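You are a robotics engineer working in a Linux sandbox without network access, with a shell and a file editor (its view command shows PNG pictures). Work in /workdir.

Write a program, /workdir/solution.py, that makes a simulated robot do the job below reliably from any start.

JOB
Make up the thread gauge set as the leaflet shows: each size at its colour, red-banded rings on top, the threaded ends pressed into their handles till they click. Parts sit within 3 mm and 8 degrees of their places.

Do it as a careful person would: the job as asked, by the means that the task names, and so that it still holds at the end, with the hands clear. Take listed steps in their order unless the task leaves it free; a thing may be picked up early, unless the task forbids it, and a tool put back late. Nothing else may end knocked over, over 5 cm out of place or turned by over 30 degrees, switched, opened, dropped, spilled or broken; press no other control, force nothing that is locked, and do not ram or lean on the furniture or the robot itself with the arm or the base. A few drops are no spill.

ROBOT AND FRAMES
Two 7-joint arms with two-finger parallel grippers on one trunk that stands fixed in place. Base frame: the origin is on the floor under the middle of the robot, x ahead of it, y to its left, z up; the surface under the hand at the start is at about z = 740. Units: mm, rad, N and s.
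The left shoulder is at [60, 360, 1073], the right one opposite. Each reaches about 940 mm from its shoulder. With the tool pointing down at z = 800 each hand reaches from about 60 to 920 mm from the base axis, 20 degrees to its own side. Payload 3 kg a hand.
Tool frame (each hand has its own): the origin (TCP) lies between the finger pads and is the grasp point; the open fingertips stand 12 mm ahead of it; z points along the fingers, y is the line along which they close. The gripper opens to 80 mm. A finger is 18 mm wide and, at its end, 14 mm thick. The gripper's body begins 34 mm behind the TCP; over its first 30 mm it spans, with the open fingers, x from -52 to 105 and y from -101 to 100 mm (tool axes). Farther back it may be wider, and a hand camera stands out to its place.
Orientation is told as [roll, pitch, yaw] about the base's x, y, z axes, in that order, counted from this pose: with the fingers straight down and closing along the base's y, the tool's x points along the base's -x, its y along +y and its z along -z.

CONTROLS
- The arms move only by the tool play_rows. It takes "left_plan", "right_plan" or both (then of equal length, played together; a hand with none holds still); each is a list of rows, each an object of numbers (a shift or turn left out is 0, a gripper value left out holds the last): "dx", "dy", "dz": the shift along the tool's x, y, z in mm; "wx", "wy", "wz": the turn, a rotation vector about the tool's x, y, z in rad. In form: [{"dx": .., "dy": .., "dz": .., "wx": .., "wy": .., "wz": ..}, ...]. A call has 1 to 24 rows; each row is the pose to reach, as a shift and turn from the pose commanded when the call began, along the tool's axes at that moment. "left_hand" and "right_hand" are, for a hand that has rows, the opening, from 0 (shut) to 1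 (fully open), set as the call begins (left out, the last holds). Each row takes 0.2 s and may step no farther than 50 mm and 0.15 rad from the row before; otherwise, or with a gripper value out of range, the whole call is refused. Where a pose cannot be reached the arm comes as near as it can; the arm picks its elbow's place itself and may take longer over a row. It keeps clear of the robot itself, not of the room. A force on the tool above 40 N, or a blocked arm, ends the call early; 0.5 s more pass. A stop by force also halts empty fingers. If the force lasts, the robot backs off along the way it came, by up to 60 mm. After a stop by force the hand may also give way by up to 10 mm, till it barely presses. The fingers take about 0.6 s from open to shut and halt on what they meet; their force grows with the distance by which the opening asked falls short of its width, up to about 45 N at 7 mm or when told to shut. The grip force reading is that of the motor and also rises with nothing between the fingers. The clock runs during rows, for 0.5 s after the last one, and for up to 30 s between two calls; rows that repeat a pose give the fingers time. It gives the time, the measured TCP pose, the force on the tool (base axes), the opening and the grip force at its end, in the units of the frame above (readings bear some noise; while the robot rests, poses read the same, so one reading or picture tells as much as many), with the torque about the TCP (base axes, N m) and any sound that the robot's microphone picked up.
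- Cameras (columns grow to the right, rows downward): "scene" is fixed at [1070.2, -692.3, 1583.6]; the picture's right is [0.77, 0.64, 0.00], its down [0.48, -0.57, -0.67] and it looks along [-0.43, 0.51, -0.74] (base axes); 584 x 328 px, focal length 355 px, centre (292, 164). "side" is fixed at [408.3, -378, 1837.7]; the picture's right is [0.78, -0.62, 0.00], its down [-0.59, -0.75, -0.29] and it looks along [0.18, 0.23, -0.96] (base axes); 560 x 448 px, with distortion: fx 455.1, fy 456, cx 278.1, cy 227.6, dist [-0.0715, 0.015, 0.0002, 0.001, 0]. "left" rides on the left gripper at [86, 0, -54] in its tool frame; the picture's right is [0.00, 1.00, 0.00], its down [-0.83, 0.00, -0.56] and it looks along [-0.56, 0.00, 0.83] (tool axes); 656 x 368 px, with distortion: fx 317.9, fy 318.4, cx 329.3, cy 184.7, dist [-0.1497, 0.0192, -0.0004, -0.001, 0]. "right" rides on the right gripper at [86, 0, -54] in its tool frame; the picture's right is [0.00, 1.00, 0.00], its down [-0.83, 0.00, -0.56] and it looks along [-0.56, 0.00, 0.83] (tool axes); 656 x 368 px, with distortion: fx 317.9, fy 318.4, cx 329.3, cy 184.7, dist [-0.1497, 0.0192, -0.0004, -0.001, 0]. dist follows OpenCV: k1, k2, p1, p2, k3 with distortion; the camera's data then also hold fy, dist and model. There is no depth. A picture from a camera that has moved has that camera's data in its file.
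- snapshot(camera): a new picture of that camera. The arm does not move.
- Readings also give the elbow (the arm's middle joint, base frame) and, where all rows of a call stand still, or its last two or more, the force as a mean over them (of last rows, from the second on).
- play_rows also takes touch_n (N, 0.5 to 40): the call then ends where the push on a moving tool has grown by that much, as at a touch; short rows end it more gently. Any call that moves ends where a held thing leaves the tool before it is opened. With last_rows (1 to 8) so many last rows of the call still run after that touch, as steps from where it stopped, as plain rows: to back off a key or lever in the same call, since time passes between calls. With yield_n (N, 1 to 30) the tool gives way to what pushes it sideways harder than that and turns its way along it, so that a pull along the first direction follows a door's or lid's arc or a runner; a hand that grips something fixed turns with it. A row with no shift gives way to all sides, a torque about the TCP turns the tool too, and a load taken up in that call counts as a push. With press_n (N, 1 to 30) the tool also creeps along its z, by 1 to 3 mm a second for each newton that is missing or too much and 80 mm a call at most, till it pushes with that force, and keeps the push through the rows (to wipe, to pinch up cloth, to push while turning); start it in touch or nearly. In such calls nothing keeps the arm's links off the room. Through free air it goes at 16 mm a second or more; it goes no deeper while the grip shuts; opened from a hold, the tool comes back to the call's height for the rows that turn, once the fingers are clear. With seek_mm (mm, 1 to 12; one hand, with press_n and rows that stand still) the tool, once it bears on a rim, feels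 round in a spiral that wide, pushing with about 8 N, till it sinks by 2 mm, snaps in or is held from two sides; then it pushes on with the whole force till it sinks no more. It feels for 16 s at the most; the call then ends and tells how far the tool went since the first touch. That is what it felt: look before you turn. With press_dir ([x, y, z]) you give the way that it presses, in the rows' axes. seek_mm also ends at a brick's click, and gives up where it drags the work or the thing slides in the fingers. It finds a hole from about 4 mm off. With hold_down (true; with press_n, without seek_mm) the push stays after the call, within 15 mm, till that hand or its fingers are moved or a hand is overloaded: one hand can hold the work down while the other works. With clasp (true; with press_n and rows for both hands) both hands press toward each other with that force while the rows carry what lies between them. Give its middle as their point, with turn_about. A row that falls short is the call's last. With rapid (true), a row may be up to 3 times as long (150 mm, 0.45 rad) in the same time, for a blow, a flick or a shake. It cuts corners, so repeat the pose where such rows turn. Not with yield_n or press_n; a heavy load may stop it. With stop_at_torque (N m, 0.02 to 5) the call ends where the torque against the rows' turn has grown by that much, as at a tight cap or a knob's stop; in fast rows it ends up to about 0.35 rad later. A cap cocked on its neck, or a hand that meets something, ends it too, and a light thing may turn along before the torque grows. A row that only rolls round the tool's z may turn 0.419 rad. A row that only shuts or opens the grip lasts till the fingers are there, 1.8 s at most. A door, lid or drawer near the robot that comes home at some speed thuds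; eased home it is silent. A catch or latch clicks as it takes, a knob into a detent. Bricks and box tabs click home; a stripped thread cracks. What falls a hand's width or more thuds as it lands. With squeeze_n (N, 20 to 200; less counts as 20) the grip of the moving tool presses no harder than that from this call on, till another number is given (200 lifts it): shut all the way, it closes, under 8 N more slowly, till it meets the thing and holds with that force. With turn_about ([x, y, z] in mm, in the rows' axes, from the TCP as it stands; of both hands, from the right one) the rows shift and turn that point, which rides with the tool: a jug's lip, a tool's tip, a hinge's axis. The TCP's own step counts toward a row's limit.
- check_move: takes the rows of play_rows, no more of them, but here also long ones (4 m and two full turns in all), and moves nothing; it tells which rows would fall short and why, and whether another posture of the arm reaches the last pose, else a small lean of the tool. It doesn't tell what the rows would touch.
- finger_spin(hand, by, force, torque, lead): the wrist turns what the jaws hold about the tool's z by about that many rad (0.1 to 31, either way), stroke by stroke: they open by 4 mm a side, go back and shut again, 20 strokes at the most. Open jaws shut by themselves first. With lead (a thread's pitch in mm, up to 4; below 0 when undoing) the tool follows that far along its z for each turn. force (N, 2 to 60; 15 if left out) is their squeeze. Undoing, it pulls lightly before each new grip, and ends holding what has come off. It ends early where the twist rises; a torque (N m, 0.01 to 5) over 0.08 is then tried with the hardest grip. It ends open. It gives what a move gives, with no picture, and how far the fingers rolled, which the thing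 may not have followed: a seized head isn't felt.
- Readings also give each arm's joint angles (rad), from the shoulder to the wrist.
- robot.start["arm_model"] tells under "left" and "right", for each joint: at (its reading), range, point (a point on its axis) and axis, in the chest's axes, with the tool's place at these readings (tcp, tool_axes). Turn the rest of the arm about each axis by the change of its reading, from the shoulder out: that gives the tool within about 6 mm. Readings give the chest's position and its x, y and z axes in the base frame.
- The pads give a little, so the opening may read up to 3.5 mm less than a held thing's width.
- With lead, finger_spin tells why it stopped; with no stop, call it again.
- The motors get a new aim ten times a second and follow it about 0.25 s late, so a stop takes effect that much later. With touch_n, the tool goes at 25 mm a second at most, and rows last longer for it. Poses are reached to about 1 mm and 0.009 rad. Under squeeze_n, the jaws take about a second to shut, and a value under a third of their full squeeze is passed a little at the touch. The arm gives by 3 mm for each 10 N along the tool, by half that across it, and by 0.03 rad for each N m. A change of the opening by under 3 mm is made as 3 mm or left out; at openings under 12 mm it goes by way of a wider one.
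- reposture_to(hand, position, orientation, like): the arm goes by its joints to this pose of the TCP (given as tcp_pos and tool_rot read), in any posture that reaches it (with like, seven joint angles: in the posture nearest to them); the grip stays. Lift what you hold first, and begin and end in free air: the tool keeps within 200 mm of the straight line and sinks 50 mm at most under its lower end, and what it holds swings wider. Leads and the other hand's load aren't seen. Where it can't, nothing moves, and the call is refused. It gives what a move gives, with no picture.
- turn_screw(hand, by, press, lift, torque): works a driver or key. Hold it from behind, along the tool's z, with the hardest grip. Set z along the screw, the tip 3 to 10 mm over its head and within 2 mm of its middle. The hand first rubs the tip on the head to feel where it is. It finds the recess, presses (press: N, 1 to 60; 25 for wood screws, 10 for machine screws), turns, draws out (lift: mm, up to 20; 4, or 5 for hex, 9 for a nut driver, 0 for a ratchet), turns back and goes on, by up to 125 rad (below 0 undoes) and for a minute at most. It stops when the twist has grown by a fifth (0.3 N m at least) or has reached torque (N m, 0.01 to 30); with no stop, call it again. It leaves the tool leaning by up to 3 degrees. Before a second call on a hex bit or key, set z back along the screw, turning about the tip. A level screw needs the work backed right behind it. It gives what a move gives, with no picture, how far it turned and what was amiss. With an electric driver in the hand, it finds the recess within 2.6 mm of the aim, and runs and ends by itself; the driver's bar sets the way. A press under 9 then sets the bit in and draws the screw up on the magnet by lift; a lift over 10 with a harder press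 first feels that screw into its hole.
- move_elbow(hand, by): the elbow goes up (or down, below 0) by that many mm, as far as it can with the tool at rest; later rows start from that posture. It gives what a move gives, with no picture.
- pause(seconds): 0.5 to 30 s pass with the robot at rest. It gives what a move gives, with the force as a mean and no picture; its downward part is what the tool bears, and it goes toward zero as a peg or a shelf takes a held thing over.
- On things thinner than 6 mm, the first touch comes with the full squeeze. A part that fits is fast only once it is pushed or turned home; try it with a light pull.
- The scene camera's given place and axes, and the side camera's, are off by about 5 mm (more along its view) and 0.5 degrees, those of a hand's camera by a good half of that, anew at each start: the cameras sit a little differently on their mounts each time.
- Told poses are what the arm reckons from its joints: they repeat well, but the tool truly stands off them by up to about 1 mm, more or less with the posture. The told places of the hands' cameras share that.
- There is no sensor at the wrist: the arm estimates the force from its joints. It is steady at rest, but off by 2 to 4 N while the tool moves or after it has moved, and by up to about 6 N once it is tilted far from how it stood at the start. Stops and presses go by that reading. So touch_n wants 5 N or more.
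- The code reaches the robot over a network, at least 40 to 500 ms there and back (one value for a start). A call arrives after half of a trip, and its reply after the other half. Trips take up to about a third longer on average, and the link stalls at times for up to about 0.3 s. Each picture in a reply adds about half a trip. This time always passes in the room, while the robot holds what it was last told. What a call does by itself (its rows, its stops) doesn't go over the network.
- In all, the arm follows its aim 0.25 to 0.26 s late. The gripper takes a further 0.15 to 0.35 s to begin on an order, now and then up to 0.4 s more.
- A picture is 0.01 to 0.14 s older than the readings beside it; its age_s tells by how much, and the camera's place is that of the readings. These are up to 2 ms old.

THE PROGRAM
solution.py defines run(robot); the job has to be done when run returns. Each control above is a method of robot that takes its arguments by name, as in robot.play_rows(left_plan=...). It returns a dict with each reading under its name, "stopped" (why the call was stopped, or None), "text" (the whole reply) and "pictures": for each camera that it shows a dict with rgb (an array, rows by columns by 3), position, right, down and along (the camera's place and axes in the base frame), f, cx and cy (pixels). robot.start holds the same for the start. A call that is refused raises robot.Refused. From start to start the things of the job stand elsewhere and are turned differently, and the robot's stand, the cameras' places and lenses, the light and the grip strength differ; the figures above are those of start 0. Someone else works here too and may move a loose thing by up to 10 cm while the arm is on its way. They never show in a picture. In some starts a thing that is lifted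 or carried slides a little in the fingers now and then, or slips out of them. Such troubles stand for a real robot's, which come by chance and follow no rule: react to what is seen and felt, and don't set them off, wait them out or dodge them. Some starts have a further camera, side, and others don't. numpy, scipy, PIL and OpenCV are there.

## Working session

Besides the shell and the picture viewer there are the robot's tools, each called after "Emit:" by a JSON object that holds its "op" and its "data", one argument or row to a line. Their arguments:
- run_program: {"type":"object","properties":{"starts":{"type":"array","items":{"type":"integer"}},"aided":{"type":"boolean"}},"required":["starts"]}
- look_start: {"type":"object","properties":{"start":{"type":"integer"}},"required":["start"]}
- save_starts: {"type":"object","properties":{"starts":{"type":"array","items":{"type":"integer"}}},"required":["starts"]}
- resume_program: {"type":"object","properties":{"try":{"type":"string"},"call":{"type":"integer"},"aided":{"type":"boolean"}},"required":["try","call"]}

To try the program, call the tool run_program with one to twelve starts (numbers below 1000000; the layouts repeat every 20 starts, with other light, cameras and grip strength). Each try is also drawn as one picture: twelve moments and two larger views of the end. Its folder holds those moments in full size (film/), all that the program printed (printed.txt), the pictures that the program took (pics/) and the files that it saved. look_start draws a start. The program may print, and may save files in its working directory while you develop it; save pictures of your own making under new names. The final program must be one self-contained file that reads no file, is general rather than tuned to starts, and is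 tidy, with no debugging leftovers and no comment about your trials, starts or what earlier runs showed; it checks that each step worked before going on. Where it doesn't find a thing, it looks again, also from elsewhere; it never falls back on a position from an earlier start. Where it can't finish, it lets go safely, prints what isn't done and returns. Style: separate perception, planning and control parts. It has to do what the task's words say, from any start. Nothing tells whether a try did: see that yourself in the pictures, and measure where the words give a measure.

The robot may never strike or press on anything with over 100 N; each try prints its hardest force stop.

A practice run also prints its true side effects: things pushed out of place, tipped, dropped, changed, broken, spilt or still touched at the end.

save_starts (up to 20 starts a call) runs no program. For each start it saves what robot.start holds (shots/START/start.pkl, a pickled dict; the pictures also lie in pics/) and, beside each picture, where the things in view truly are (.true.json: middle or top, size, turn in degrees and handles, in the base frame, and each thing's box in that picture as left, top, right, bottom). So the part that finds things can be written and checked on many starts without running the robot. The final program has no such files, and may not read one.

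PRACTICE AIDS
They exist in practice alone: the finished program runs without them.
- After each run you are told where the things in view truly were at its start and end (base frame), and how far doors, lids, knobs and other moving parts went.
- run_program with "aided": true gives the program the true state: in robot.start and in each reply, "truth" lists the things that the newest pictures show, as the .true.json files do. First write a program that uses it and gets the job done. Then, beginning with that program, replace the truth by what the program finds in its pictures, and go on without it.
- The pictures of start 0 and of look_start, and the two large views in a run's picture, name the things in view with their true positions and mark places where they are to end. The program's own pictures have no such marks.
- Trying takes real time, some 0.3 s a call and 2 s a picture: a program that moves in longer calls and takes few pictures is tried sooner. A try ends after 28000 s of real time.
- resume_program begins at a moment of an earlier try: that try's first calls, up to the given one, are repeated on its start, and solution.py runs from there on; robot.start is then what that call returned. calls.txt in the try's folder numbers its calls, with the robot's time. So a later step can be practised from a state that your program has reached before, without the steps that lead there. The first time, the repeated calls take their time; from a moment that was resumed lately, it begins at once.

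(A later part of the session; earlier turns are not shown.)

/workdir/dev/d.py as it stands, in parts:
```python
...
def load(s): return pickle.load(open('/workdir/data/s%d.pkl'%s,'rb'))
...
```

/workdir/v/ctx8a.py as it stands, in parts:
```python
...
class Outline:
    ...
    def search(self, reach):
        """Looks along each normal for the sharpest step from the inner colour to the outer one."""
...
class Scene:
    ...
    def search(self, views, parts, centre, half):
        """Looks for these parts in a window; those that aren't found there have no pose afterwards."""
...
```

View /workdir/runs/026_start64/film.png

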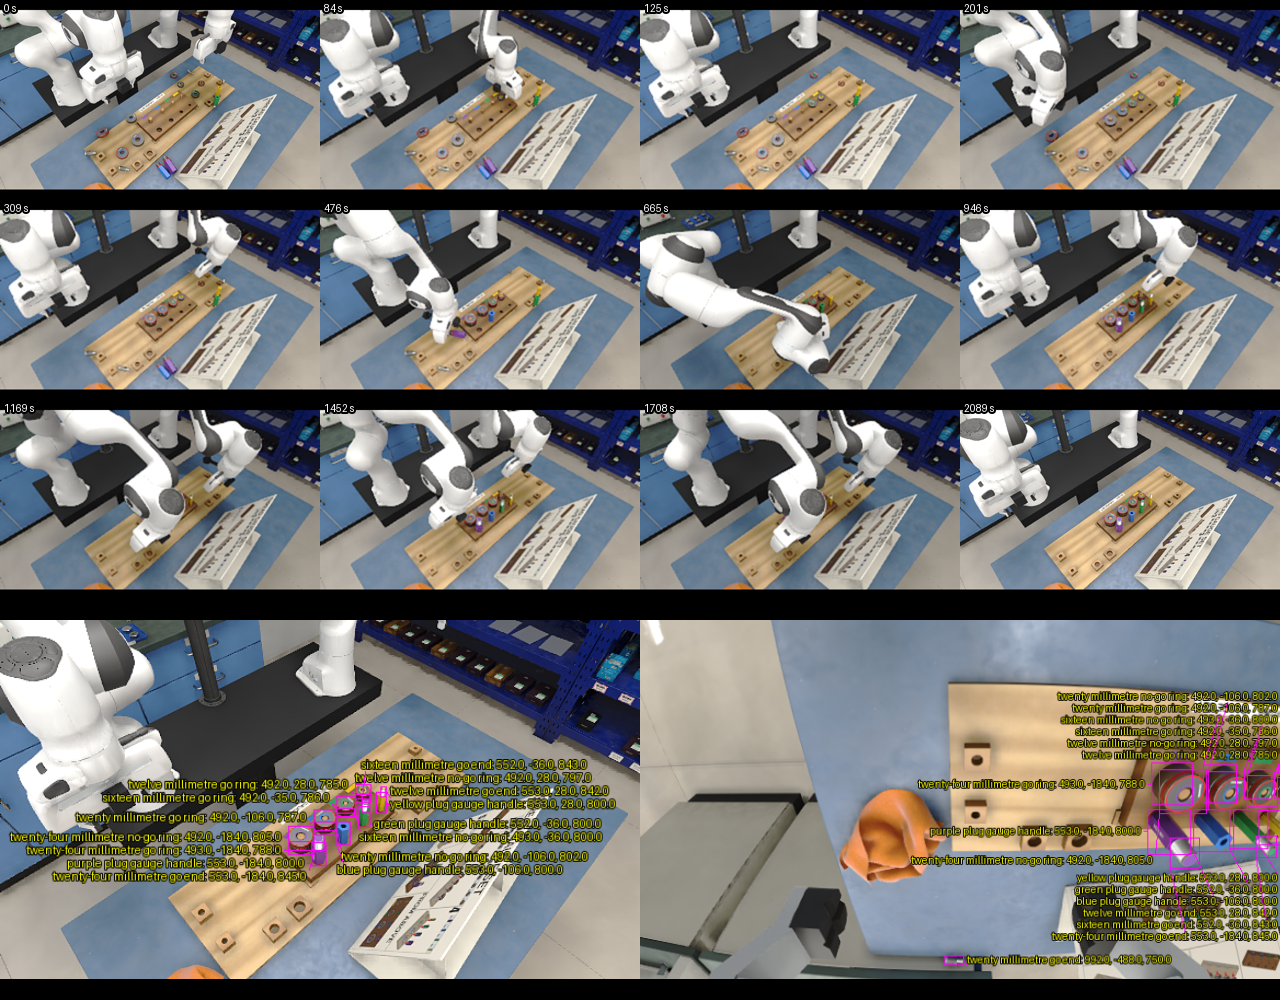

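```bash
cd /workdir && cat src/42_terrain.py src/46_planner.py
```

```text
# ======================================================================================
# Planning: clearance
# ======================================================================================

def outer_points(pieces, spacings):
    points = np.concatenate([piece.skin(spacing) for piece, spacing in zip(pieces, spacings)])
    return points[Body(pieces, ORIGIN).clearance(points) > -0.1]


ORIGIN = Pose(np.zeros(3), np.eye(3))
NO_LOAD = np.zeros((0, 3))
FINGER_POINTS = outer_points(FINGER, (3.5, 7))
PALM_POINTS = outer_points(PALM, (9, 16, 9, 9, 14, 30, 24, 40))
PALM_POINTS = PALM_POINTS[np.argsort(-PALM_POINTS[:, 2])]


def finger_points(gap):
    return np.concatenate([pose.world(FINGER_POINTS) for pose in finger_frames(ORIGIN, gap).values()])


class Terrain:
    """The height of the topmost thing over each mm of the table, widened by various margins."""

    HALF = np.array([480, 760])
    MARGINS = np.array([0, 1, 2, 3, 5, 8, 12])
    FINGER_COSTS = np.array([np.inf, 14, 5, 1.8, 0.7, 0.2, 0, 0])
    PALM_COSTS = np.array([np.inf, np.inf, np.inf, np.inf, 3, 1.2, 0.4, 0])

    def __init__(self, scene, without=None, extra=()):
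        self.corner = scene.stand.pos[:2].round() - self.HALF
        heights = np.full(2 * self.HALF, TABLE_Z, np.float32)
        for body in [scene.fixture(), *scene.bodies(without), *extra]:
            for piece in body.pieces:
                if piece.high - piece.low > 1:
                    self.raise_over(heights, piece, body.pose)
        self.maps = [heights]
        for margin in self.MARGINS[1:]:
            disc = np.hypot(*np.mgrid[-margin:margin + 1, -margin:margin + 1]) <= margin + 0.3
            self.maps.append(cv2.dilate(heights, disc.astype(np.uint8)))

    def raise_over(self, heights, piece, pose):
        corners = pose.world(piece.vertices())[:, :2] - self.corner
        (x0, y0), (x1, y1) = np.clip([corners.min(0), corners.max(0) + 2], 0, heights.shape).astype(int)
        is_floor = np.ptp(piece.corners, axis=0).min() > 100 and piece.high in (MAT_Z, STAND_Z)
        eyes = np.c_[np.transpose(combinations(np.arange(x0, x1), np.arange(y0, y1))) + self.corner, np.full((x1 - x0) * (y1 - y0), 2e3)]
        tops = 2e3 - piece.depth(pose.local(eyes), -UP[None] @ pose.rot) + (-pose.pos[2] if is_floor else 1.5)
        heights[x0:x1, y0:y1] = np.maximum(heights[x0:x1, y0:y1], tops.reshape(x1 - x0, y1 - y0))

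    def cells(self, points):
        x, y = np.moveaxis(np.clip(points[..., :2] - self.corner + 0.5, 0, 2 * self.HALF - 1).astype(np.int32), -1, 0)
        return x * 2 * self.HALF[1] + y

    def room(self, tools, points, headroom=0.0):
        """For each tool pose, at how many of the margins all these points of the tool are clear."""
        counts = np.zeros(len(tools.pos), int)
        for first in range(0, len(counts), 200):
            batch = tools[first:first + 200]
            places = (points @ batch.rot.transpose(0, 2, 1) + batch.pos[:, None]).astype(np.float32)
            cells, heights = self.cells(places), places[..., 2] - headroom
            for heightmap in self.maps:
                counts[first:first + 200] += (heights > heightmap.ravel()[cells]).all(1)
        return counts

    def finger_cost(self, tools, gaps):
        costs = np.zeros(len(tools.pos))
        for gap in np.unique(gaps):
            chosen = np.broadcast_to(gaps == gap, costs.shape)
            costs[chosen] = self.FINGER_COSTS[self.room(tools[chosen], finger_points(gap))]
        return costs

    def palm_cost(self, tools):
        return self.PALM_COSTS[self.room(tools, PALM_POINTS, 4)]

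    def is_open(self, tools, gap, load=NO_LOAD):
        """Whether the hand, with these points of a load, is well clear at each tool pose."""
        return self.room(tools, np.r_[PALM_POINTS, finger_points(gap), load], 12) == len(self.MARGINS)
# ======================================================================================
# Planning: moving a part, looking, and getting there
# ======================================================================================

@dataclass
class Transfer:
    """One pick and put: the tool's pose in the part's frame, where the part is, and where it goes."""

    arm: object
    grasp: Pose
    width: float
    opening: float
    source: Pose
    target: Pose
    to_seat: bool
    cost: float

    def resembles(self, other):
        turns = (self.grasp.rot @ other.grasp.rot.T, self.target.rot @ other.target.rot.T)
        return self.arm is other.arm and all(np.linalg.norm(rotvec_of(rot)) < 0.3 for rot in turns)


RELEASE_PLAY = 3.5


def reach_cost(arm, terrain, tools):
    """The strain and the palm's want of room at each tool pose; inf where the arm doesn't get there."""
    costs = terrain.palm_cost(tools)
    free = np.flatnonzero(np.isfinite(costs))
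    if len(free):
        joints, strain = arm.chain.solve(tools.pos[free], tools.rot[free])
        forearm = arm.chain.forearm(joints)
        clear = (forearm[..., 2] - 90 > terrain.maps[-1].ravel()[terrain.cells(forearm)]).all(1)
        clear &= np.linalg.norm((forearm - arm.chain.shoulder * [1, -1, 1])[..., :2], axis=2).min(1) > 280
        costs[free] += np.where(clear, strain, np.inf) + 0.5 * tilt_of(Pose(0, -tools.rot[free])) ** 2
    return costs


def put_costs(arm, grasps, targets, terrain):
    """For each grasp and each target, the cost of putting the part there."""
    which, where = combinations(np.arange(len(grasps.costs)), np.arange(len(targets.pos)))
    tools = targets[where] * grasps.tools[which]
    costs = terrain.finger_cost(tools, grasps.widths[which] + 2 * RELEASE_PLAY)
    free = np.isfinite(costs)
    costs[free] += reach_cost(arm, terrain, tools[free])
    return costs.reshape(len(grasps.costs), len(targets.pos))


def shoves_mat(stand, tools, widths):
    """Whether a fingertip closes across the mat's edge, barely above it."""
    tips = tools.pos + np.multiply.outer([-1, 1], (widths / 2 + 7.5)[:, None] * tools.rot[:, :, 1])
    beyond = (np.abs(stand.local(tips)[..., :2]) - MAT_HALF).max(-1)
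    heights = tools.pos[:, 2] - fingertip_drop(tilt_of(Pose(0, -tools.rot))) - MAT_Z
    return ((beyond > -3) & (beyond < 14)).any(0) & (heights < 3)


class Mover:
    """Plans how one part is taken from where it is, to its seat or else to where it can be taken better."""

    GOOD_ENOUGH, DETOUR = 5.0, 3.0

    def __init__(self, scene, part):
        self.scene, self.part = scene, part
        self.seat = scene.seat_of(part)
        self.others, self.now = Terrain(scene, part), Terrain(scene)
        self.done = Terrain(scene, part, [part.body(self.seat)])
        self.grasps = grasps_of(part, part.pose)
        self.grasps, self.openings = self.with_finger_room(self.grasps)

    def with_finger_room(self, grasps):
        """The grasps for which the fingers fit in, and how wide they open for each."""
        tools = self.part.pose * grasps.tools
        openings = np.minimum(grasps.widths + 2 * np.array([[8.5], [5.5], [3.5], [2.4]]), 80)
        costs = np.array([self.now.finger_cost(tools, gaps) for gaps in openings])
        cramped = np.maximum(costs.min(0), self.others.finger_cost(tools, grasps.widths))
        risks = shoves_mat(self.scene.stand, tools, grasps.widths) + self.part.distrust(grasps.tools)
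        grasps = replace(grasps, costs=grasps.costs + cramped + risks)
        fits = np.isfinite(grasps.costs)
        return grasps[fits], openings[costs.argmin(0), np.arange(len(fits))][fits]

    def seatings(self, arm, grasps):
        """The part's poses at its seat, and for each grasp the cost of each."""
        spins = np.radians(np.arange(0, 360, 60 if self.part.kind == "handle" else 15))
        targets = self.seat * Pose(np.zeros((len(spins), 3)), turn_z(spins))
        return targets, put_costs(arm, grasps, targets, self.done)

    def can_seat(self, grasps):
        """Which grasps hold the part squarely and from above its middle."""
        return (np.abs(grasps.tools.rot[:, 2, 1]) < 0.1) & (grasps.tools.rot[:, 2, 2] < -0.1) & (grasps.widths > 0.9 * self.part.width)

    def picks(self, arm, among, count):
        costs = self.grasps.costs[among] + reach_cost(arm, self.now, self.part.pose * self.grasps.tools[among])
        costs += 0.8 * (arm.chain.sign * self.scene.stand.local(self.part.pose.pos)[1] < 0)
        order = np.argsort(costs)[:count]
        order = order[np.isfinite(costs[order])]
        return among[order], costs[order]

    def transfers(self, arm, chosen, targets, costs, to_seat):
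        """The cheapest few of a table of costs, by grasp and target."""
        turns = np.linalg.norm(rotvec_of(targets.rot @ self.part.pose.rot.T), axis=1)
        costs = costs + 0.05 * turns
        cells = zip(*np.unravel_index(np.argsort(costs, axis=None)[:120], costs.shape))
        return [Transfer(arm, self.grasps.tools[chosen[i]], self.grasps.widths[chosen[i]], self.openings[chosen[i]],
                         self.part.pose, targets[j], to_seat, costs[i, j]) for i, j in cells if np.isfinite(costs[i, j])]

    def direct(self, arm):
        chosen, costs = self.picks(arm, np.flatnonzero(self.can_seat(self.grasps)), 30 if is_upright(self.part.pose) else 80)
        targets, puts = self.seatings(arm, self.grasps[chosen])
        return self.transfers(arm, chosen, targets, costs[:, None] + puts, True)

    def onward_costs(self, arm, rests):
        """For each resting pose, the cost of taking the part on from there to its seat."""
        grasps = grasps_of(self.part, rests[0])
        grasps = grasps[self.can_seat(grasps)]
        grasps = grasps[np.argsort(grasps.costs)[:90]]
        costs = grasps.costs + self.seatings(arm, grasps)[1].min(1)
        best = np.argsort(costs)[:24]
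        return (costs[best, None] + put_costs(arm, grasps[best], rests, self.others)).min(0)

    def aside(self, arm, rests, onward):
        chosen, costs = self.picks(arm, np.arange(len(self.openings)), 20)
        puts = put_costs(arm, self.grasps[chosen], rests, self.others)
        away = np.linalg.norm(rests.pos - self.part.pose.pos, axis=1) / 500
        return self.transfers(arm, chosen, rests, 0.5 * (costs[:, None] + puts) + onward + away + self.DETOUR, False)

    def plans(self, arms, to_seat=True):
        """Ways to move the part, best first; to its seat only if that is asked for and it isn't face down."""
        to_seat = to_seat and not is_face_down(self.part.pose)
        side = self.scene.stand.local(self.part.pose.pos)[1]
        arms, found = sorted(arms, key=lambda arm: -arm.chain.sign * side), []
        for arm in arms if to_seat else ():
            found += self.direct(arm)
            if any(plan.cost < self.GOOD_ENOUGH for plan in found):
                return sorted(found, key=lambda plan: plan.cost)
        rests = resting_places(self.part, self.part.pose, self.others, self.scene.stand)
        onward = np.min([self.onward_costs(arm, rests) for arm in arms], 0) if to_seat else 0.0
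        found += [plan for arm in arms for plan in self.aside(arm, rests, onward)]
        return sorted(found, key=lambda plan: plan.cost)


def open_spots(terrain, stand):
    """On either side of the stand, the point of the mat and the point of the table that are farthest from all else."""
    heights, spots = terrain.maps[0][::4, ::4], []
    cells = np.dstack([*(4 * np.indices(heights.shape) + terrain.corner[:, None, None]), heights])
    x, y, _ = np.moveaxis(stand.local(cells), -1, 0)
    for side in (-1, 1):
        usable = (x > -205) & (x < 130) & (side * y > 0) & (side * y < 540)
        rooms = [4 * ndimage.distance_transform_edt(usable & (np.abs(heights - floor) < 0.1)) for floor in (MAT_Z, TABLE_Z)]
        room = rooms[0] if rooms[0].max() > 50 else np.maximum(*rooms)
        spots.append(cells.reshape(-1, 3)[room.argmax()])
    return spots


def resting_places(part, like, terrain, stand):
    """Poses in which a part may be set down on the most open spots, the same way up as in another pose."""
    rots = turn_z(np.radians(np.arange(0, 360, 30))) @ levelled(like)
    height = (part.width if is_lying(like) else part.length) / 2
    return stacked([Pose(spot + height * UP, rot) for spot in open_spots(terrain, stand) for rot in rots])


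def places_to_lay(scene, part, plan):
    """Poses, best first, in which a held part can be set down on a free spot, the way up that it was taken."""
    terrain = Terrain(scene, part)
    rests = resting_places(part, plan.source, terrain, scene.stand)
    grasps = Grasps(stacked([plan.grasp]), np.array([plan.width]), np.zeros(1))
    away = np.linalg.norm(rests.pos - plan.arm.pose.pos, axis=1) / 200
    return [rests[i] for i in np.argsort(np.minimum(put_costs(plan.arm, grasps, rests, terrain)[0], 99) + away)]


def meeting(giver, taker, ring, grasp):
    """The pose in the air at which a ring can change hands, and the taker's grasp, crosswise from its top."""
    rolls, sides = combinations(np.radians(np.arange(0, 360, 30)), [-1, 1])
    rings = Pose(np.tile([500.0, 0, 1030], (len(rolls), 1)), frame([0, taker.chain.sign, 0], UP) @ turn_z(rolls))
    height = fingertip_drop(0.0) + 1.5 - ring.length / 2
    grasps = Pose(np.tile(height * UP, (len(rolls), 1)), frame(-UP, sides[:, None] * grasp.rot[:, 1]))
    strains = sum(arm.chain.solve(tools.pos, tools.rot)[1] for arm, tools in ((giver, rings * grasp), (taker, rings * grasps)))
    return rings[strains.argmin()], grasps[strains.argmin()]


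def pressing_pose(arm, terrain, point):
    """A pose in which the shut fingers stand on a point, or None."""
    rots = oriented(np.zeros((12, 3)), np.radians(np.arange(0, 360, 30)))
    tools = Pose(np.tile(point + fingertip_drop(0.0) * UP, (12, 1)), rots)
    costs = reach_cost(arm, terrain, tools) + terrain.finger_cost(tools, 0.0) + 0.2 * np.linalg.norm(rotvec_of(rots @ TOOL_DOWN), axis=1)
    return tools[costs.argmin()] if np.isfinite(costs.min()) else None


def viewpoints(arm, terrain, point, distance, pitch=0.3, yaw=0.0):
    """Tool poses, best first, from which the hand's camera is aimed at a point."""
    pitches, yaws, farther = combinations(pitch + np.array([0, -0.15, 0.15, -0.3, -0.5]),
                                          yaw + np.array([0, -0.6, 0.6, -1.2, 1.2]), [0, 40, 100])
    rots = turn_z(yaws) @ oriented(pitches[:, None] * [0, 1, 0], np.zeros(len(yaws)))
    tools = Pose(point - apply(rots, CAMERA.pos + (distance + farther[:, None]) * CAMERA.rot[:, 2]), rots)
    costs = reach_cost(arm, terrain, tools) + 2.5 * np.abs(pitches - pitch) + 0.8 * np.abs(yaws - yaw) + farther / 50
    costs[~terrain.is_open(tools, 80)] = np.inf
    return [tools[i] for i in np.argsort(costs) if np.isfinite(costs[i])]


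def hover_over(terrain, tool, gap, least, load=NO_LOAD):
    """The lowest pose, at least this far straight above a tool pose, at which the hand is well clear."""
    lifts = least + np.arange(0, 200, 5.0)
    tools = Pose(tool.pos + lifts[:, None] * UP, np.broadcast_to(tool.rot, (len(lifts), 3, 3)))
    return tools[np.argmax(terrain.is_open(tools, gap, load) | (lifts == lifts[-1]))]


def flight(arm, terrain, goal, gap, load=NO_LOAD):
    """Waypoints to a goal: straight up, across at the least height that is clear, and straight down."""
    start, end = (hover_over(terrain, pose, gap, 0, load) for pose in (arm.pose, goal))
    ups, downs = combinations(*[np.array([0, 25, 55, 90, 130, 180, 240])] * 2)
    for i in np.argsort(ups + downs):
        first, last = start.shifted(ups[i] * UP), end.shifted(downs[i] * UP)
        crossing = arm.route([first, last], 14)[len(arm.route([first], 14)):]
        if terrain.is_open(stacked(crossing), gap, load).all():
            break
    return [first, last, goal]
```

```bash
cd /workdir && cat > solution.py <<'E'
import numpy as np
def run(robot):
    s=robot.start
    print(s['text'][:1500])
    z=dict(dx=0,dy=0,dz=0)
    r=robot.check_move(right_plan=[dict(dz=-20)])
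    print(r['text'])
    r=robot.check_move(right_plan=[dict(dz=40),dict(dz=80),dict(dx=100,dz=80),dict(dx=200,dz=80)])
    print(r['text'])
E
python3 - <<'E'
import pickle,numpy as np
np.set_printoptions(precision=3,suppress=True)
s=pickle.load(open('/workdir/data/s0.pkl','rb'))['start']
for k,v in s['arm_model']['right'].items(): print(k,np.array(v).tolist())
E
ls runs/026_start67/pics | grep png | sed -n 28,50p | tr '\n' ' '; for f in $(ls runs/026_start67/pics | grep json | sed -n 34,48p); do echo $f $(python3 -c "import json;j=json.load(open('runs/026_start67/pics/$f'));print(j['position'],j['right'],j['along'])"); done
```

```text
at [-0.00087, -0.46618, 0.05306, 2.74662, 0.03159, 0.86045, 0.02635]
range [[-2.86234, 2.86234], [-1.72788, 1.72788], [-2.86234, 2.86234], [0.10472, 3.03687], [-2.86234, 2.86234], [-0.57596, 3.12414], [-3.64774, 2.07694]]
point [[60.0, -360.0, 0.0], [60.0, -360.0, 0.0], [-82.0, -359.9, 282.3], [-8.4, -355.6, 319.3], [336.4, -344.0, 131.6], [336.4, -344.0, 131.6], [424.4, -341.7, 24.6]]
axis [[0.0, 0.0, 1.0], [0.0009, 1.0, 0.0], [-0.4494, 0.0004, 0.8933], [-0.0464, 0.9986, -0.0238], [0.7581, 0.0197, -0.6518], [-0.0259, 0.9997, 0.0001], [0.0004, 0.0001, -1.0]]
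slides [False, False, False, False, False, False, False]
tcp [424.4, -341.7, -75.4]
tool_axes [[-1.0, 0.0004, -0.0004], [0.0004, 1.0, 0.0001], [0.0004, 0.0001, -1.0]]
078_right.png 085_right.png 095_right.png 097_right.png 1000_right.png 1010_right.png 101_right.png 1020_right.png 1031_right.png 1039_left.png 1056_left.png 1062_left.png 1075_left.png 1085_left.png 108_right.png 1102_left.png 1108_left.png 1122_left.png 1144_right.png 116_right.png 1172_right.png 1182_right.png 118_right.png 101_right.json [406.1, -175.6, 860.4] [0.6984, 0.7157, -0.0031] [0.3964, -0.3903, -0.8309]
1020_right.json [348.8, -354.9, 927.7] [-0.6089, 0.7933, -0.0018] [0.4808, 0.3673, -0.7963]
1031_right.json [353.2, -335.1, 927.2] [-0.2101, 0.9747, 0.0776] [0.6004, 0.1912, -0.7766]
1039_left.json [499.1, 240.6, 971.7] [-0.0025, 1.0, -0.0003] [0.292, 0.0005, -0.9564]
1056_left.json [468.3, 232.9, 913.6] [-0.0913, 0.9958, -0.0026] [0.5608, 0.0492, -0.8265]
1062_left.json [414.7, 77.9, 922.7] [-0.0017, 1.0, -0.0032] [0.5673, -0.0017, -0.8235]
1075_left.json [447.4, 78.7, 982.7] [0.0032, 1.0, 0.0073] [0.2964, 0.006, -0.9551]
1085_left.json [504.9, 111.3, 971.4] [0.0029, 1.0, -0.0017] [0.289, -0.0024, -0.9573]
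108_right.json [380.8, -73.9, 900.0] [0.7084, 0.7058, 0.0021] [0.4025, -0.4016, -0.8227]
1102_left.json [591.9, 190.7, 911.5] [0.9242, -0.3814, 0.0168] [-0.2029, -0.528, -0.8247]
1108_left.json [542.8, 90.4, 922.8] [0.8644, -0.5027, 0.0042] [-0.279, -0.4867, -0.8278]
1122_left.json [446.3, 16.4, 981.9] [-0.0019, 1.0, -0.0002] [0.2942, 0.0004, -0.9558]
1144_right.json [348.2, -362.7, 955.1] [-0.1313, 0.9909, 0.0302] [0.6656, 0.1108, -0.7381]
116_right.json [385.9, -134.9, 970.4] [-0.0021, 1.0, -0.0049] [0.2954, -0.004, -0.9554]
1172_right.json [407.4, -419.2, 941.5] [-0.7698, 0.6299, -0.1029] [0.4634, 0.4408, -0.7688]
```

Emit:
{"op": "resume_program", "data": {
  "try": "026_start67",
  "call": 98
}}

```text
start 67: the program ran to its end; ended at 160 s after 2 calls; force stops 0; side effects: none; picture: runs/027_start67/film.png
truly, at the start (base frame, mm): twelve millimetre go ring middle [282.0, 180.0, 747.0], turned -52.0 degrees; twelve millimetre no-go ring middle [490.0, 257.0, 757.0], turned -4.0 degrees; yellow plug gauge handle middle [555.0, 240.0, 791.0], turned -90.0 degrees; sixteen millimetre go ring middle [468.0, 165.0, 760.0], turned -90.0 degrees; sixteen millimetre no-go ring middle [402.0, 239.0, 758.0], turned -17.0 degrees; green plug gauge handle middle [561.0, 110.0, 789.0], turned -21.0 degrees; twenty millimetre go ring middle [305.0, -167.0, 755.0], turned 165.0 degrees; twenty millimetre no-go ring middle [468.0, -323.0, 758.0], turned -90.0 degrees; blue plug gauge handle middle [535.0, -354.0, 789.0], turned -95.0 degrees; twenty-four millimetre go ring middle [468.0, -235.0, 762.0], turned -90.0 degrees; twenty-four millimetre no-go ring middle [326.0, -314.0, 758.0], turned 28.0 degrees; purple plug gauge handle middle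 [534.0, -275.0, 790.0], turned 59.0 degrees; twelve millimetre go end middle [465.0, 323.0, 758.0], turned -168.0 degrees; sixteen millimetre go end middle [405.0, 303.0, 760.0], turned -129.0 degrees; twenty millimetre go end middle [476.0, -415.0, 762.0], turned 11.0 degrees; twenty-four millimetre go end middle [372.0, -424.0, 764.0], turned 26.0 degrees
truly, at the end (base frame, mm): twelve millimetre go ring middle [442.0, 78.0, 785.0], turned -53.0 degrees; twelve millimetre no-go ring middle [490.0, 257.0, 757.0], turned -4.0 degrees; yellow plug gauge handle middle [555.0, 240.0, 791.0], turned -90.0 degrees; sixteen millimetre go ring middle [441.0, 15.0, 786.0], turned -105.0 degrees; sixteen millimetre no-go ring middle [402.0, 239.0, 758.0], turned -17.0 degrees; green plug gauge handle middle [561.0, 110.0, 789.0], turned -21.0 degrees; twenty millimetre go ring middle [442.0, -56.0, 787.0], turned 150.0 degrees; twenty millimetre no-go ring middle [468.0, -323.0, 758.0], turned -90.0 degrees; blue plug gauge handle middle [535.0, -354.0, 789.0], turned -95.0 degrees; twenty-four millimetre go ring middle [442.0, -134.0, 788.0], turned -91.0 degrees; twenty-four millimetre no-go ring middle [326.0, -314.0, 758.0], turned 28.0 degrees; purple plug gauge handle middle [534.0, -275.0, 790.0], turned 59.0 degrees; twelve millimetre go end middle [465.0, 323.0, 758.0], turned -168.0 degrees; sixteen millimetre go end middle [405.0, 303.0, 760.0], turned -129.0 degrees; twenty millimetre go end middle [476.0, -415.0, 762.0], turned 11.0 degrees; twenty-four millimetre go end middle [372.0, -424.0, 764.0], turned 26.0 degrees
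clock: 160.1
left_tcp_pos: [380.6, 470.7, 1058.5]
left_tool_rot: [-0.002, 0.0, -0.003]
left_force: [0.3, 1.3, 0.1]
left_wrist_torque: [-0.12, 0.02, 0.02]
left_finger_gap: 80.0
left_grip_force: 0.0
left_joint angles: [-0.052, -0.674, -0.265, 2.712, -0.183, 1.094, -0.18]
left_elbow: [-76.0, 374.0, 1370.0]
right_tcp_pos: [337.8, -314.4, 863.5]
right_tool_rot: [0.003, 0.302, 0.004]
right_force: [1.1, 1.0, -1.9]
right_wrist_torque: [-0.07, 0.26, -0.09]
right_finger_gap: 80.0
right_grip_force: 0.1
right_joint angles: [-0.136, -0.204, 0.305, 2.894, 0.162, 0.747, 0.017]
right_elbow: [76.1, -337.1, 1397.9]
right joints allow a turn about the tool's z of: [2.094, -3.84]
chest position: [0.1, 0.2, 1073.0]
chest axes: [[1.0, -0.0001, -0.0001], [0.0001, 1.0, -0.0001], [0.0001, 0.0001, 1.0]]
every row is in reach
right hand would fall short: row 3, 4 (row 3: joint 4 at its end (1 is at the shoulder); short by 29.0 mm and 0.0 rad; no clear posture reaches the last pose from here)
```

```bash
cd /workdir && cat > solution.py <<'E'
import numpy as np
def show(tag,r):
    print(tag,r['clock'],r['right_tcp_pos'],r['right_tool_rot'],r['right_joint angles'],r['right_elbow'],r['stopped'])
def run(robot):
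    s=robot.start
    show('start',s); print(s['text'][-400:])
    r=robot.play_rows(right_plan=[dict(dz=-40*k) for k in range(1,4)]); show('up',r); print(r['text'][-300:])
    try:
        r=robot.reposture_to(hand='right',position=[380,-470,1060],orientation=[0,0,0],like=[0.0,-0.67,0.26,2.71,0.18,1.09,-0.18]); show('rep',r); print(r['text'][-300:])
    except robot.Refused as e: print('refused',e)
E
cat > dev/e46.py <<'E'
import json,glob,re,sys,numpy as np
run=sys.argv[1]; P=np.array(eval(sys.argv[2]),float); out=[]
import cv2
for f in sorted(glob.glob('/workdir/runs/%s/pics/*.json'%run),key=lambda f:int(re.search(r'/(\d+)_',f)[1])):
    n=int(re.search(r'/(\d+)_',f)[1]); j=json.load(open(f))
    if 'scene' in f or 'side' in f or not int(sys.argv[3])<=n<=int(sys.argv[4]): continue
    d=P-j['position']; z=d@j['along']; u,v=d@j['right']/z,d@j['down']/z; r2=u*u+v*v; k=1-0.15*r2+0.019*r2*r2
    x,y=j['cx']+j['f']*u*k,j['cy']+j['f']*v*k
    if z>0 and r2<2 and 20<x<636 and 20<y<348:
        im=cv2.imread(f[:-4]+'png'); h=int(max(40,j['f']*80/z)); im=cv2.copyMakeBorder(im,h,h,h,h,0)
        c=cv2.resize(im[int(y):int(y)+2*h,int(x):int(x)+2*h],(160,160)); cv2.putText(c,str(n),(2,14),0,0.5,(0,255,255),1); out.append(c)
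out=out[:48]; out+=[0*out[0]]*(-len(out)%8)
cv2.imwrite('/workdir/v/m.png',np.vstack([np.hstack(out[i:i+8]) for i in range(0,len(out),8)]))
E
python3 dev/e46.py 026_start64 "(582,-409,762)" 0 620
```

```text
(no output)
```

Emit:
{"op": "resume_program", "data": {
  "try": "026_start67",
  "call": 238
}}

```text
start 67: the program ran to its end; ended at 334 s after 2 calls; force stops 0; side effects: none; picture: runs/028_start67/film.png
truly, at the start (base frame, mm): twelve millimetre go ring middle [282.0, 180.0, 747.0], turned -52.0 degrees; twelve millimetre no-go ring middle [490.0, 257.0, 757.0], turned -4.0 degrees; yellow plug gauge handle middle [555.0, 240.0, 791.0], turned -90.0 degrees; sixteen millimetre go ring middle [468.0, 165.0, 760.0], turned -90.0 degrees; sixteen millimetre no-go ring middle [402.0, 239.0, 758.0], turned -17.0 degrees; green plug gauge handle middle [561.0, 110.0, 789.0], turned -21.0 degrees; twenty millimetre go ring middle [305.0, -167.0, 755.0], turned 165.0 degrees; twenty millimetre no-go ring middle [468.0, -323.0, 758.0], turned -90.0 degrees; blue plug gauge handle middle [535.0, -354.0, 789.0], turned -95.0 degrees; twenty-four millimetre go ring middle [468.0, -235.0, 762.0], turned -90.0 degrees; twenty-four millimetre no-go ring middle [326.0, -314.0, 758.0], turned 28.0 degrees; purple plug gauge handle middle [534.0, -275.0, 790.0], turned 59.0 degrees; twelve millimetre go end middle [465.0, 323.0, 758.0], turned -168.0 degrees; sixteen millimetre go end middle [405.0, 303.0, 760.0], turned -129.0 degrees; twenty millimetre go end middle [476.0, -415.0, 762.0], turned 11.0 degrees; twenty-four millimetre go end middle [372.0, -424.0, 764.0], turned 26.0 degrees
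truly, at the end (base frame, mm): twelve millimetre go ring middle [442.0, 78.0, 785.0], turned -53.0 degrees; twelve millimetre no-go ring middle [490.0, 257.0, 757.0], turned -4.0 degrees; yellow plug gauge handle middle [555.0, 240.0, 791.0], turned -90.0 degrees; sixteen millimetre go ring middle [441.0, 15.0, 786.0], turned -105.0 degrees; sixteen millimetre no-go ring middle [402.0, 239.0, 758.0], turned -17.0 degrees; green plug gauge handle middle [561.0, 110.0, 789.0], turned -21.0 degrees; twenty millimetre go ring middle [442.0, -56.0, 787.0], turned 150.0 degrees; twenty millimetre no-go ring middle [442.0, -56.0, 802.0], turned -75.0 degrees; blue plug gauge handle middle [535.0, -354.0, 789.0], turned -95.0 degrees; twenty-four millimetre go ring middle [442.0, -134.0, 788.0], turned -91.0 degrees; twenty-four millimetre no-go ring middle [392.0, -258.0, 759.0], turned 129.0 degrees; purple plug gauge handle middle [534.0, -275.0, 790.0], turned 59.0 degrees; twelve millimetre go end middle [465.0, 323.0, 758.0], turned -168.0 degrees; sixteen millimetre go end middle [405.0, 303.0, 760.0], turned -129.0 degrees; twenty millimetre go end middle [476.0, -415.0, 762.0], turned 11.0 degrees; twenty-four millimetre go end middle [372.0, -424.0, 764.0], turned 26.0 degrees
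start 328.8 [414.4, -207.6, 925.2] [0.066, -0.159, 0.234] [-0.506, 0.206, 0.984, 2.3, 2.878, -0.571, -2.717] [189.1, -353.1, 1372.9] None
59, 0.234]
right_force: [-0.9, 0.0, -0.2]
right_wrist_torque: [-0.05, -0.09, -0.05]
right_finger_gap: 80.0
right_grip_force: 0.1
right_joint angles: [-0.506, 0.206, 0.984, 2.3, 2.878, -0.571, -2.717]
right_elbow: [189.1, -353.1, 1372.9]
right hand out of reach, approached as far as the arm can: row 1
chest position: [0.1, 0.1, 1073.0]
chest axes: [[1.0, 0.0, 0.0], [0.0, 1.0, 0.0], [0.0, 0.0, 1.0]]
up 329.6 [413.6, -208.4, 926.0] [0.066, -0.159, 0.234] [-0.525, 0.204, 1.002, 2.302, 2.878, -0.572, -2.717] [188.1, -353.9, 1373.1] None
roached as far as the arm can: row 1 (row 1: joint 5, 6 at its end (1 is at the shoulder); short by 39.0 mm and 0.0 rad)
right joints allow a turn about the tool's z of: [4.712, -0.873]
chest position: [-0.0, -0.0, 1073.0]
chest axes: [[1.0, 0.0, 0.0001], [0.0, 1.0, 0.0001], [-0.0001, -0.0001, 1.0]]
rep 334.2 [379.3, -470.3, 1059.4] [0.002, -0.002, 0.001] [-0.293, -0.66, -0.038, 2.717, -0.024, 1.082, -0.314] [-64.0, -326.1, 1373.1] None
right_wrist_torque: [0.01, 0.13, 0.08]
right_finger_gap: 80.0
right_grip_force: 0.1
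right_joint angles: [-0.293, -0.66, -0.038, 2.717, -0.024, 1.082, -0.314]
right_elbow: [-64.0, -326.1, 1373.1]
chest position: [0.1, 0.1, 1073.0]
chest axes: [[1.0, -0.0001, 0.0], [0.0001, 1.0, 0.0], [0.0, 0.0, 1.0]]
```

View /workdir/v/m.png

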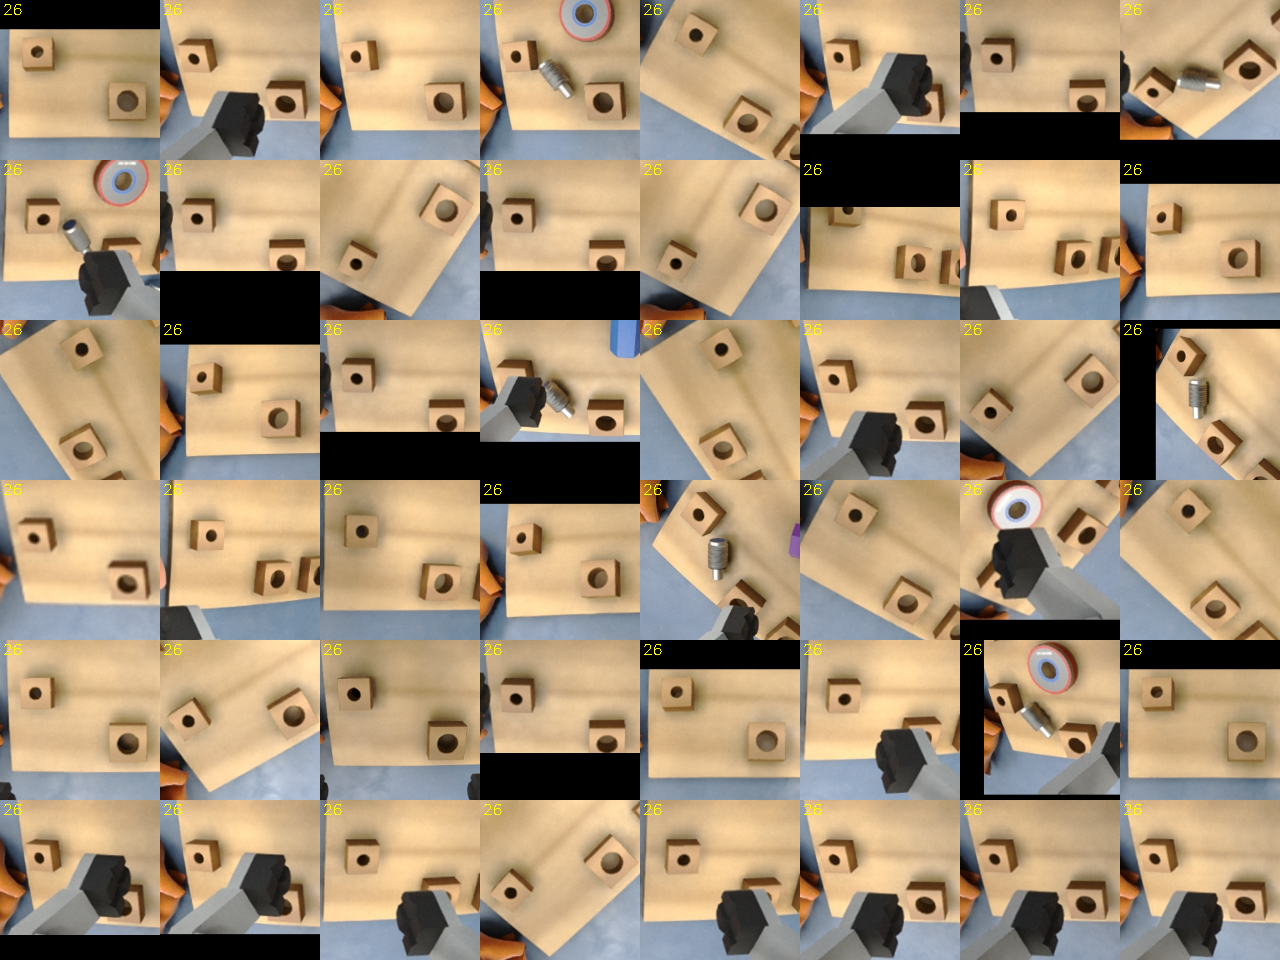

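```bash
cd /workdir && sed -i "s#r'/(\\\\d+)_'#r'pics/(\\\\d+)_'#g" dev/e46.py && python3 dev/e46.py 026_start64 "(582,-409,762)" 60 420 && cat src/28_scene.py
```

```text
def respun(part, rot, like):
    """The same attitude of a part, spun about its axis as near to another orientation as its symmetry allows."""
    spin = np.arctan2(rot[:, 1] @ like[:, 0], rot[:, 0] @ like[:, 0])
    return rot @ turn_z(spin - wrap(spin, np.pi / 3) if part.kind == "handle" else spin)


def held_as(part, grasp, view):
    """The tool's pose in the frame of the upright part that it holds, which may have slid, as its camera sees that.

    An end's distance from the camera shows too poorly for more than a slide along its axis to be told.
    """
    guess, closing = view.tool * grasp.inverse(), view.tool.rot[:, 1]
    sideways, play = np.cross(closing, UP), 0.3 if part.kind == "end" else 2.5
    held = stiffness((play, 0.3, 2.5), (0.01, 0.025 * play, 0.01), np.c_[sideways, closing, UP])
    shifts = [0 * UP, -5 * UP, -11 * UP] + ([] if part.kind == "end" else [-5 * sideways, 5 * sideways])
    fits = [sight(part, guess.shifted(shift), held, [view], (), (10, 7, 4, 2.5, 1.5)) for shift in shifts]
    best = max(fits, key=lambda one: one.merit - 0.012 * np.linalg.norm(one.pose.pos - guess.pos))
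    return best.pose.inverse() * view.tool if best.merit > -0.1 else grasp


class Scene:
    """What is known of the table: the stand, the parts, and what else is in the way."""

    WINDOW = np.array([320, 660])
    CLEAR_MERIT = 0.25

    def __init__(self):
        self.stand, self.leaflet, self.cloths = None, None, []
        self.parts = [Part(kind, index) for kind in KINDS for index in range(len(SIZES))]
        self.marked = stand_pieces() + mat_pieces()

    def part(self, kind, index):
        return self.parts[KINDS.index(kind) * len(SIZES) + index]

    def below(self, part):
        """The part that this one is to sit on, if any."""
        kind = {"no-go ring": "go ring", "end": "handle"}.get(part.kind)
        return kind and self.part(kind, part.index)

    def fixture(self):
        return Body(self.marked, self.stand)

    def seat_of(self, part):
        """The pose in which the hand is to leave a part: a handle's flats along the row, an end not yet pressed home."""
        handle = self.part("handle", part.index)
        if part.kind == "end" and handle.placed:
            top = handle.pose.world(handle.length / 2 * UP)
            return Pose(np.r_[top[:2], self.stand.world(part.seat())[2] + UNPRESSED], self.stand.rot)
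        return self.stand * Pose(part.seat(), turn_z(np.pi / 2))

    def is_seated(self, part):
        """Whether a part's pose is that of its seat; an end need not be pressed home."""
        off = self.stand.local(part.pose.pos) - part.seat()
        seat = self.seat_of(part).rot
        askew = part.kind == "handle" and not part.squared and respun(part, part.pose.rot, seat)[:, 0] @ seat[:, 0] < np.cos(0.1)
        proud = 3.2 + UNPRESSED * (part.kind == "end")
        return np.linalg.norm(off[:2]) < 3.2 and -3.2 < off[2] < proud and tilt_of(part.pose) < np.radians(7) and not askew

    def is_on_stand(self, part):
        return part.pose is not None and (np.abs(self.stand.local(part.pose.pos)[:2]) < STAND_HALF).all()

    def loose_parts(self):
        return [part for part in self.parts if not part.placed]

    def neighbours(self, part, reach):
        """The loose parts within reach of one, nearest first."""
        apart = {other: np.linalg.norm(other.pose.pos - part.pose.pos) for other in self.loose_parts() if other.pose}
        return sorted((other for other in apart if other is not part and apart[other] < reach), key=apart.get)

    def liftable(self, part):
        """The seated rings and handles near a part that have nothing on top of them, nearest first."""
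        seated = [other for other in self.parts if other.placed]
        apart = {other: np.linalg.norm((other.pose.pos - part.pose.pos)[:2]) for other in seated if other.kind != "end"}
        return sorted((other for other in apart if apart[other] < 130 and other not in map(self.below, seated)), key=apart.get)

    def bodies(self, without=None):
        """Everything known but the fixture."""
        parts = [part.body() for part in self.parts if part.pose and part is not without]
        return parts + self.cloths + ([self.leaflet] if self.leaflet else [])

    def screens(self, views, point, without):
        """The bodies that may hide from the views what is around a point."""
        rays = np.concatenate([np.linspace(point, view.eye, 24) for view in views] or [point[None]])
        solid = [piece for piece in self.marked if piece.colour == DULL and piece.clearance(self.stand.local(rays)).min() < 45]
        near = [body for body in self.bodies(without) if body.clearance(rays).min() < 45]
        return near + ([Body(solid, self.stand)] if solid else [])

    # ---- the stand

    def move_stand(self, pose):
        """Takes over a new pose of the stand, which the parts that are in place follow."""
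        for part in self.parts:
            if part.placed:
                part.put(pose * (self.stand.inverse() * part.pose))
        self.stand = pose

    def refit_stand(self, views, screens=()):
        """Corrects the stand's pose by the marks that the views show. False if they don't bear it out."""
        screens = [*screens, *(part.body() for part in self.parts if part.pose)]
        guess = Body(self.marked, Pose(self.stand.pos * [1, 1, 0], self.stand.rot))
        pose = align(guess, views, stiffness((1.5, 1.5, 0.6), (1e-4, 1e-4, 0.004)), (6, 4, 2.5, 1.5), screens)
        if agreement(Body(self.marked, pose), views, screens) < 0.4:
            return False
        self.move_stand(Pose(pose.pos, levelled(pose)))
        return True

    # ---- the parts

    def is_over_seat(self, part, pose):
        return is_upright(pose) and np.linalg.norm((self.stand.local(pose.pos) - part.seat())[:2]) < 10

    def floors_under(self, part, point):
        """The heights of what a part above this point may rest on, the other rings included."""
        rings = [ring for ring in self.parts if ring.is_ring and ring.pose and ring is not part]
        rings = [ring for ring in rings if np.linalg.norm((ring.pose.pos - point)[:2]) < ring.width / 2 + 5]
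        return support_heights(self.stand, point) + [ring.pose.pos[2] + ring.length / 2 for ring in rings]

    def guesses(self, part, pose):
        """The ways in which a part seen at about this pose may rest, each with how firmly it holds."""
        if not self.is_over_seat(part, pose):
            return resting_guesses(part, self.stand, pose, self.floors_under(part, pose.pos))
        seat, held = self.stand.world(part.seat()), stiffness((1.2, 1.2, 1.5), (0.03, 0.03, 0.2))
        return [(Pose(seat + lift * UP, levelled(pose)), held) for lift in (0, UNPRESSED)[:1 + (part.kind == "end")]]

    def oddness(self, part, pose):
        """A penalty for a pose that leans, that reaches into the mat, or that something else may feign."""
        corners = np.abs(self.stand.local(pose.world(np.concatenate([piece.vertices() for piece in part.pieces]))))
        sunk = np.minimum((MAT_HALF - corners[:, :2]).min(1), MAT_Z - corners[:, 2]).max()
        feigned = (0.04 if part.kind == "handle" else 0.22) * self.is_over_seat(part, pose) + 0.2 * is_face_down(pose)
        return (0.015 if part.is_ring else 0.04) * (leaning(pose) > 0.06) + 0.04 * max(sunk - 2.5, 0) + feigned

    def best_sighting(self, part, poses, views, screens=(), thorough=True):
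        """The best fit of a part near any of some poses; if thorough, also where it is propped up."""
        def best(guesses, handicap=0.0):
            found = [sight(part, guess, held, views, screens) for guess, held in guesses]
            found = [replace(one, merit=one.merit - self.oddness(part, one.pose) - handicap) for one in found]
            return max(found, key=lambda one: one.merit, default=Sighting(part, poses[0], [], -1.0))

        views = best_views(views, poses[0].pos)
        screens = [*screens, *self.screens(views, poses[0].pos, part)]
        found = [best([guess for pose in poses for guess in self.guesses(part, pose)] if views else [])]
        pose, merit = found[0].pose, found[0].merit
        if part.kind == "handle" and is_upright(pose) and merit > -0.2:
            held = stiffness((1, 1, 0.4), (0.01, 0.01, 0.3))
            found.append(best([(Pose(pose.pos, pose.rot @ turn_z(spin)), held) for spin in (-0.35, 0.35)]))
        if thorough and views and merit < self.CLEAR_MERIT:
            perched = leaning(poses[0]) > 0.1 or (part.is_ring and poses[0].pos[2] > STAND_Z + 20)
            kept = [(poses[0], stiffness((3, 3, 3), (0.1, 0.1, 0.2)))] if perched else []
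            found.append(best(kept + propped_guesses(part, pose), 0.1))
        return max(found, key=lambda one: one.merit)

    def refit(self, part, view, screens=(), thorough=True):
        """Corrects a part's pose by a new view, and by the earlier ones if they still hold. False if it isn't there."""
        found = self.best_sighting(part, [part.pose], [view], screens, thorough)
        if found.merit <= 0:
            return False
        if part.views:
            joint = self.best_sighting(part, [part.pose, found.pose], [view, *part.views], screens, thorough)
            check = sight(part, joint.pose, stiffness([1.2] * 3, [0.02] * 3), [view], self.screens([view], joint.pose.pos, part))
            if joint.merit > 0 and check.merit > found.merit - 0.1:
                found = joint
        part.put(Pose(found.pose.pos, respun(part, found.pose.rot, part.pose.rot)), found.views)
        return True

    def review(self, part, view):
        """Corrects the poses of the stand, of a part and of its neighbours. False if the part isn't there."""
        self.refit_stand([view])
        for other in self.neighbours(part, 90):
            self.refit(other, view, thorough=False)
        return self.refit(part, view)

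    def take_for_other_size(self, end, share):
        """Swaps an end with the loose one whose size is this share of its own. False if there is none."""
        other = min((part for part in self.parts if part.kind == "end"), key=lambda part: abs(part.size - share * end.size))
        if other is end or other.placed or abs(other.size - share * end.size) > 1.5:
            return False
        pose, end.last_seen = end.pose, other.last_seen
        other.put(pose)
        end.forget()
        return True

    def doubt(self, sighting):
        """A penalty for a sighting in a single view, far from the mat, or where a closer look has shown nothing."""
        place = sighting.pose.pos
        refuted = sum(np.linalg.norm(other - place) < 12 for other in sighting.part.false_places)
        return 0.06 * (len(sighting.views) < 2) + max(mat_edge(self.stand, place)[0] - 80, 0) / 1500 + 0.08 * refuted

    def search(self, views, parts, centre, half):
        """Looks for these parts in a window; those that aren't found there have no pose afterwards."""
        def sightings(part, places):
            found = [self.best_sighting(part, poses, views, thorough=False) for poses in places]
            if places and max(one.merit for one in found) < self.CLEAR_MERIT:
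                likely = places if part.is_ring and part.setbacks else places[:3]
                found += [self.best_sighting(part, poses, views) for poses in likely]
            found = [one for one in found if all(body.clearance(one.pose.pos) > 0 for body in known)]
            return [replace(one, merit=one.merit - self.doubt(one)) for one in found]

        overhead = Overhead(views, centre, half)
        floors, found = overhead.floors(self.stand, self.leaflet), []
        for part in parts:
            part.forget()
        known = self.bodies()
        for part in parts:
            found += sightings(part, [[pose] for pose in [*rough_poses(part, overhead, floors), self.seat_of(part)]])
        ends = [part for part in parts if part.kind == "end"]
        known += [one.part.body(one.pose) for one in share_out(found) if one.part not in ends]
        places = [both_ways(pose) for pose in rough_lying_ends(ends, overhead, floors, known)]
        found += [one for end in ends for one in sightings(end, places)]
        for one in share_out(found):
            one.part.put(one.pose, one.views)
        return overhead

    def survey(self, views):
        """Finds all that isn't in its place yet."""
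        self.leaflet = find_leaflet(views, self.stand) or self.leaflet
        self.cloths = find_cloths(self.search(views, self.loose_parts(), self.stand.pos, self.WINDOW))
```

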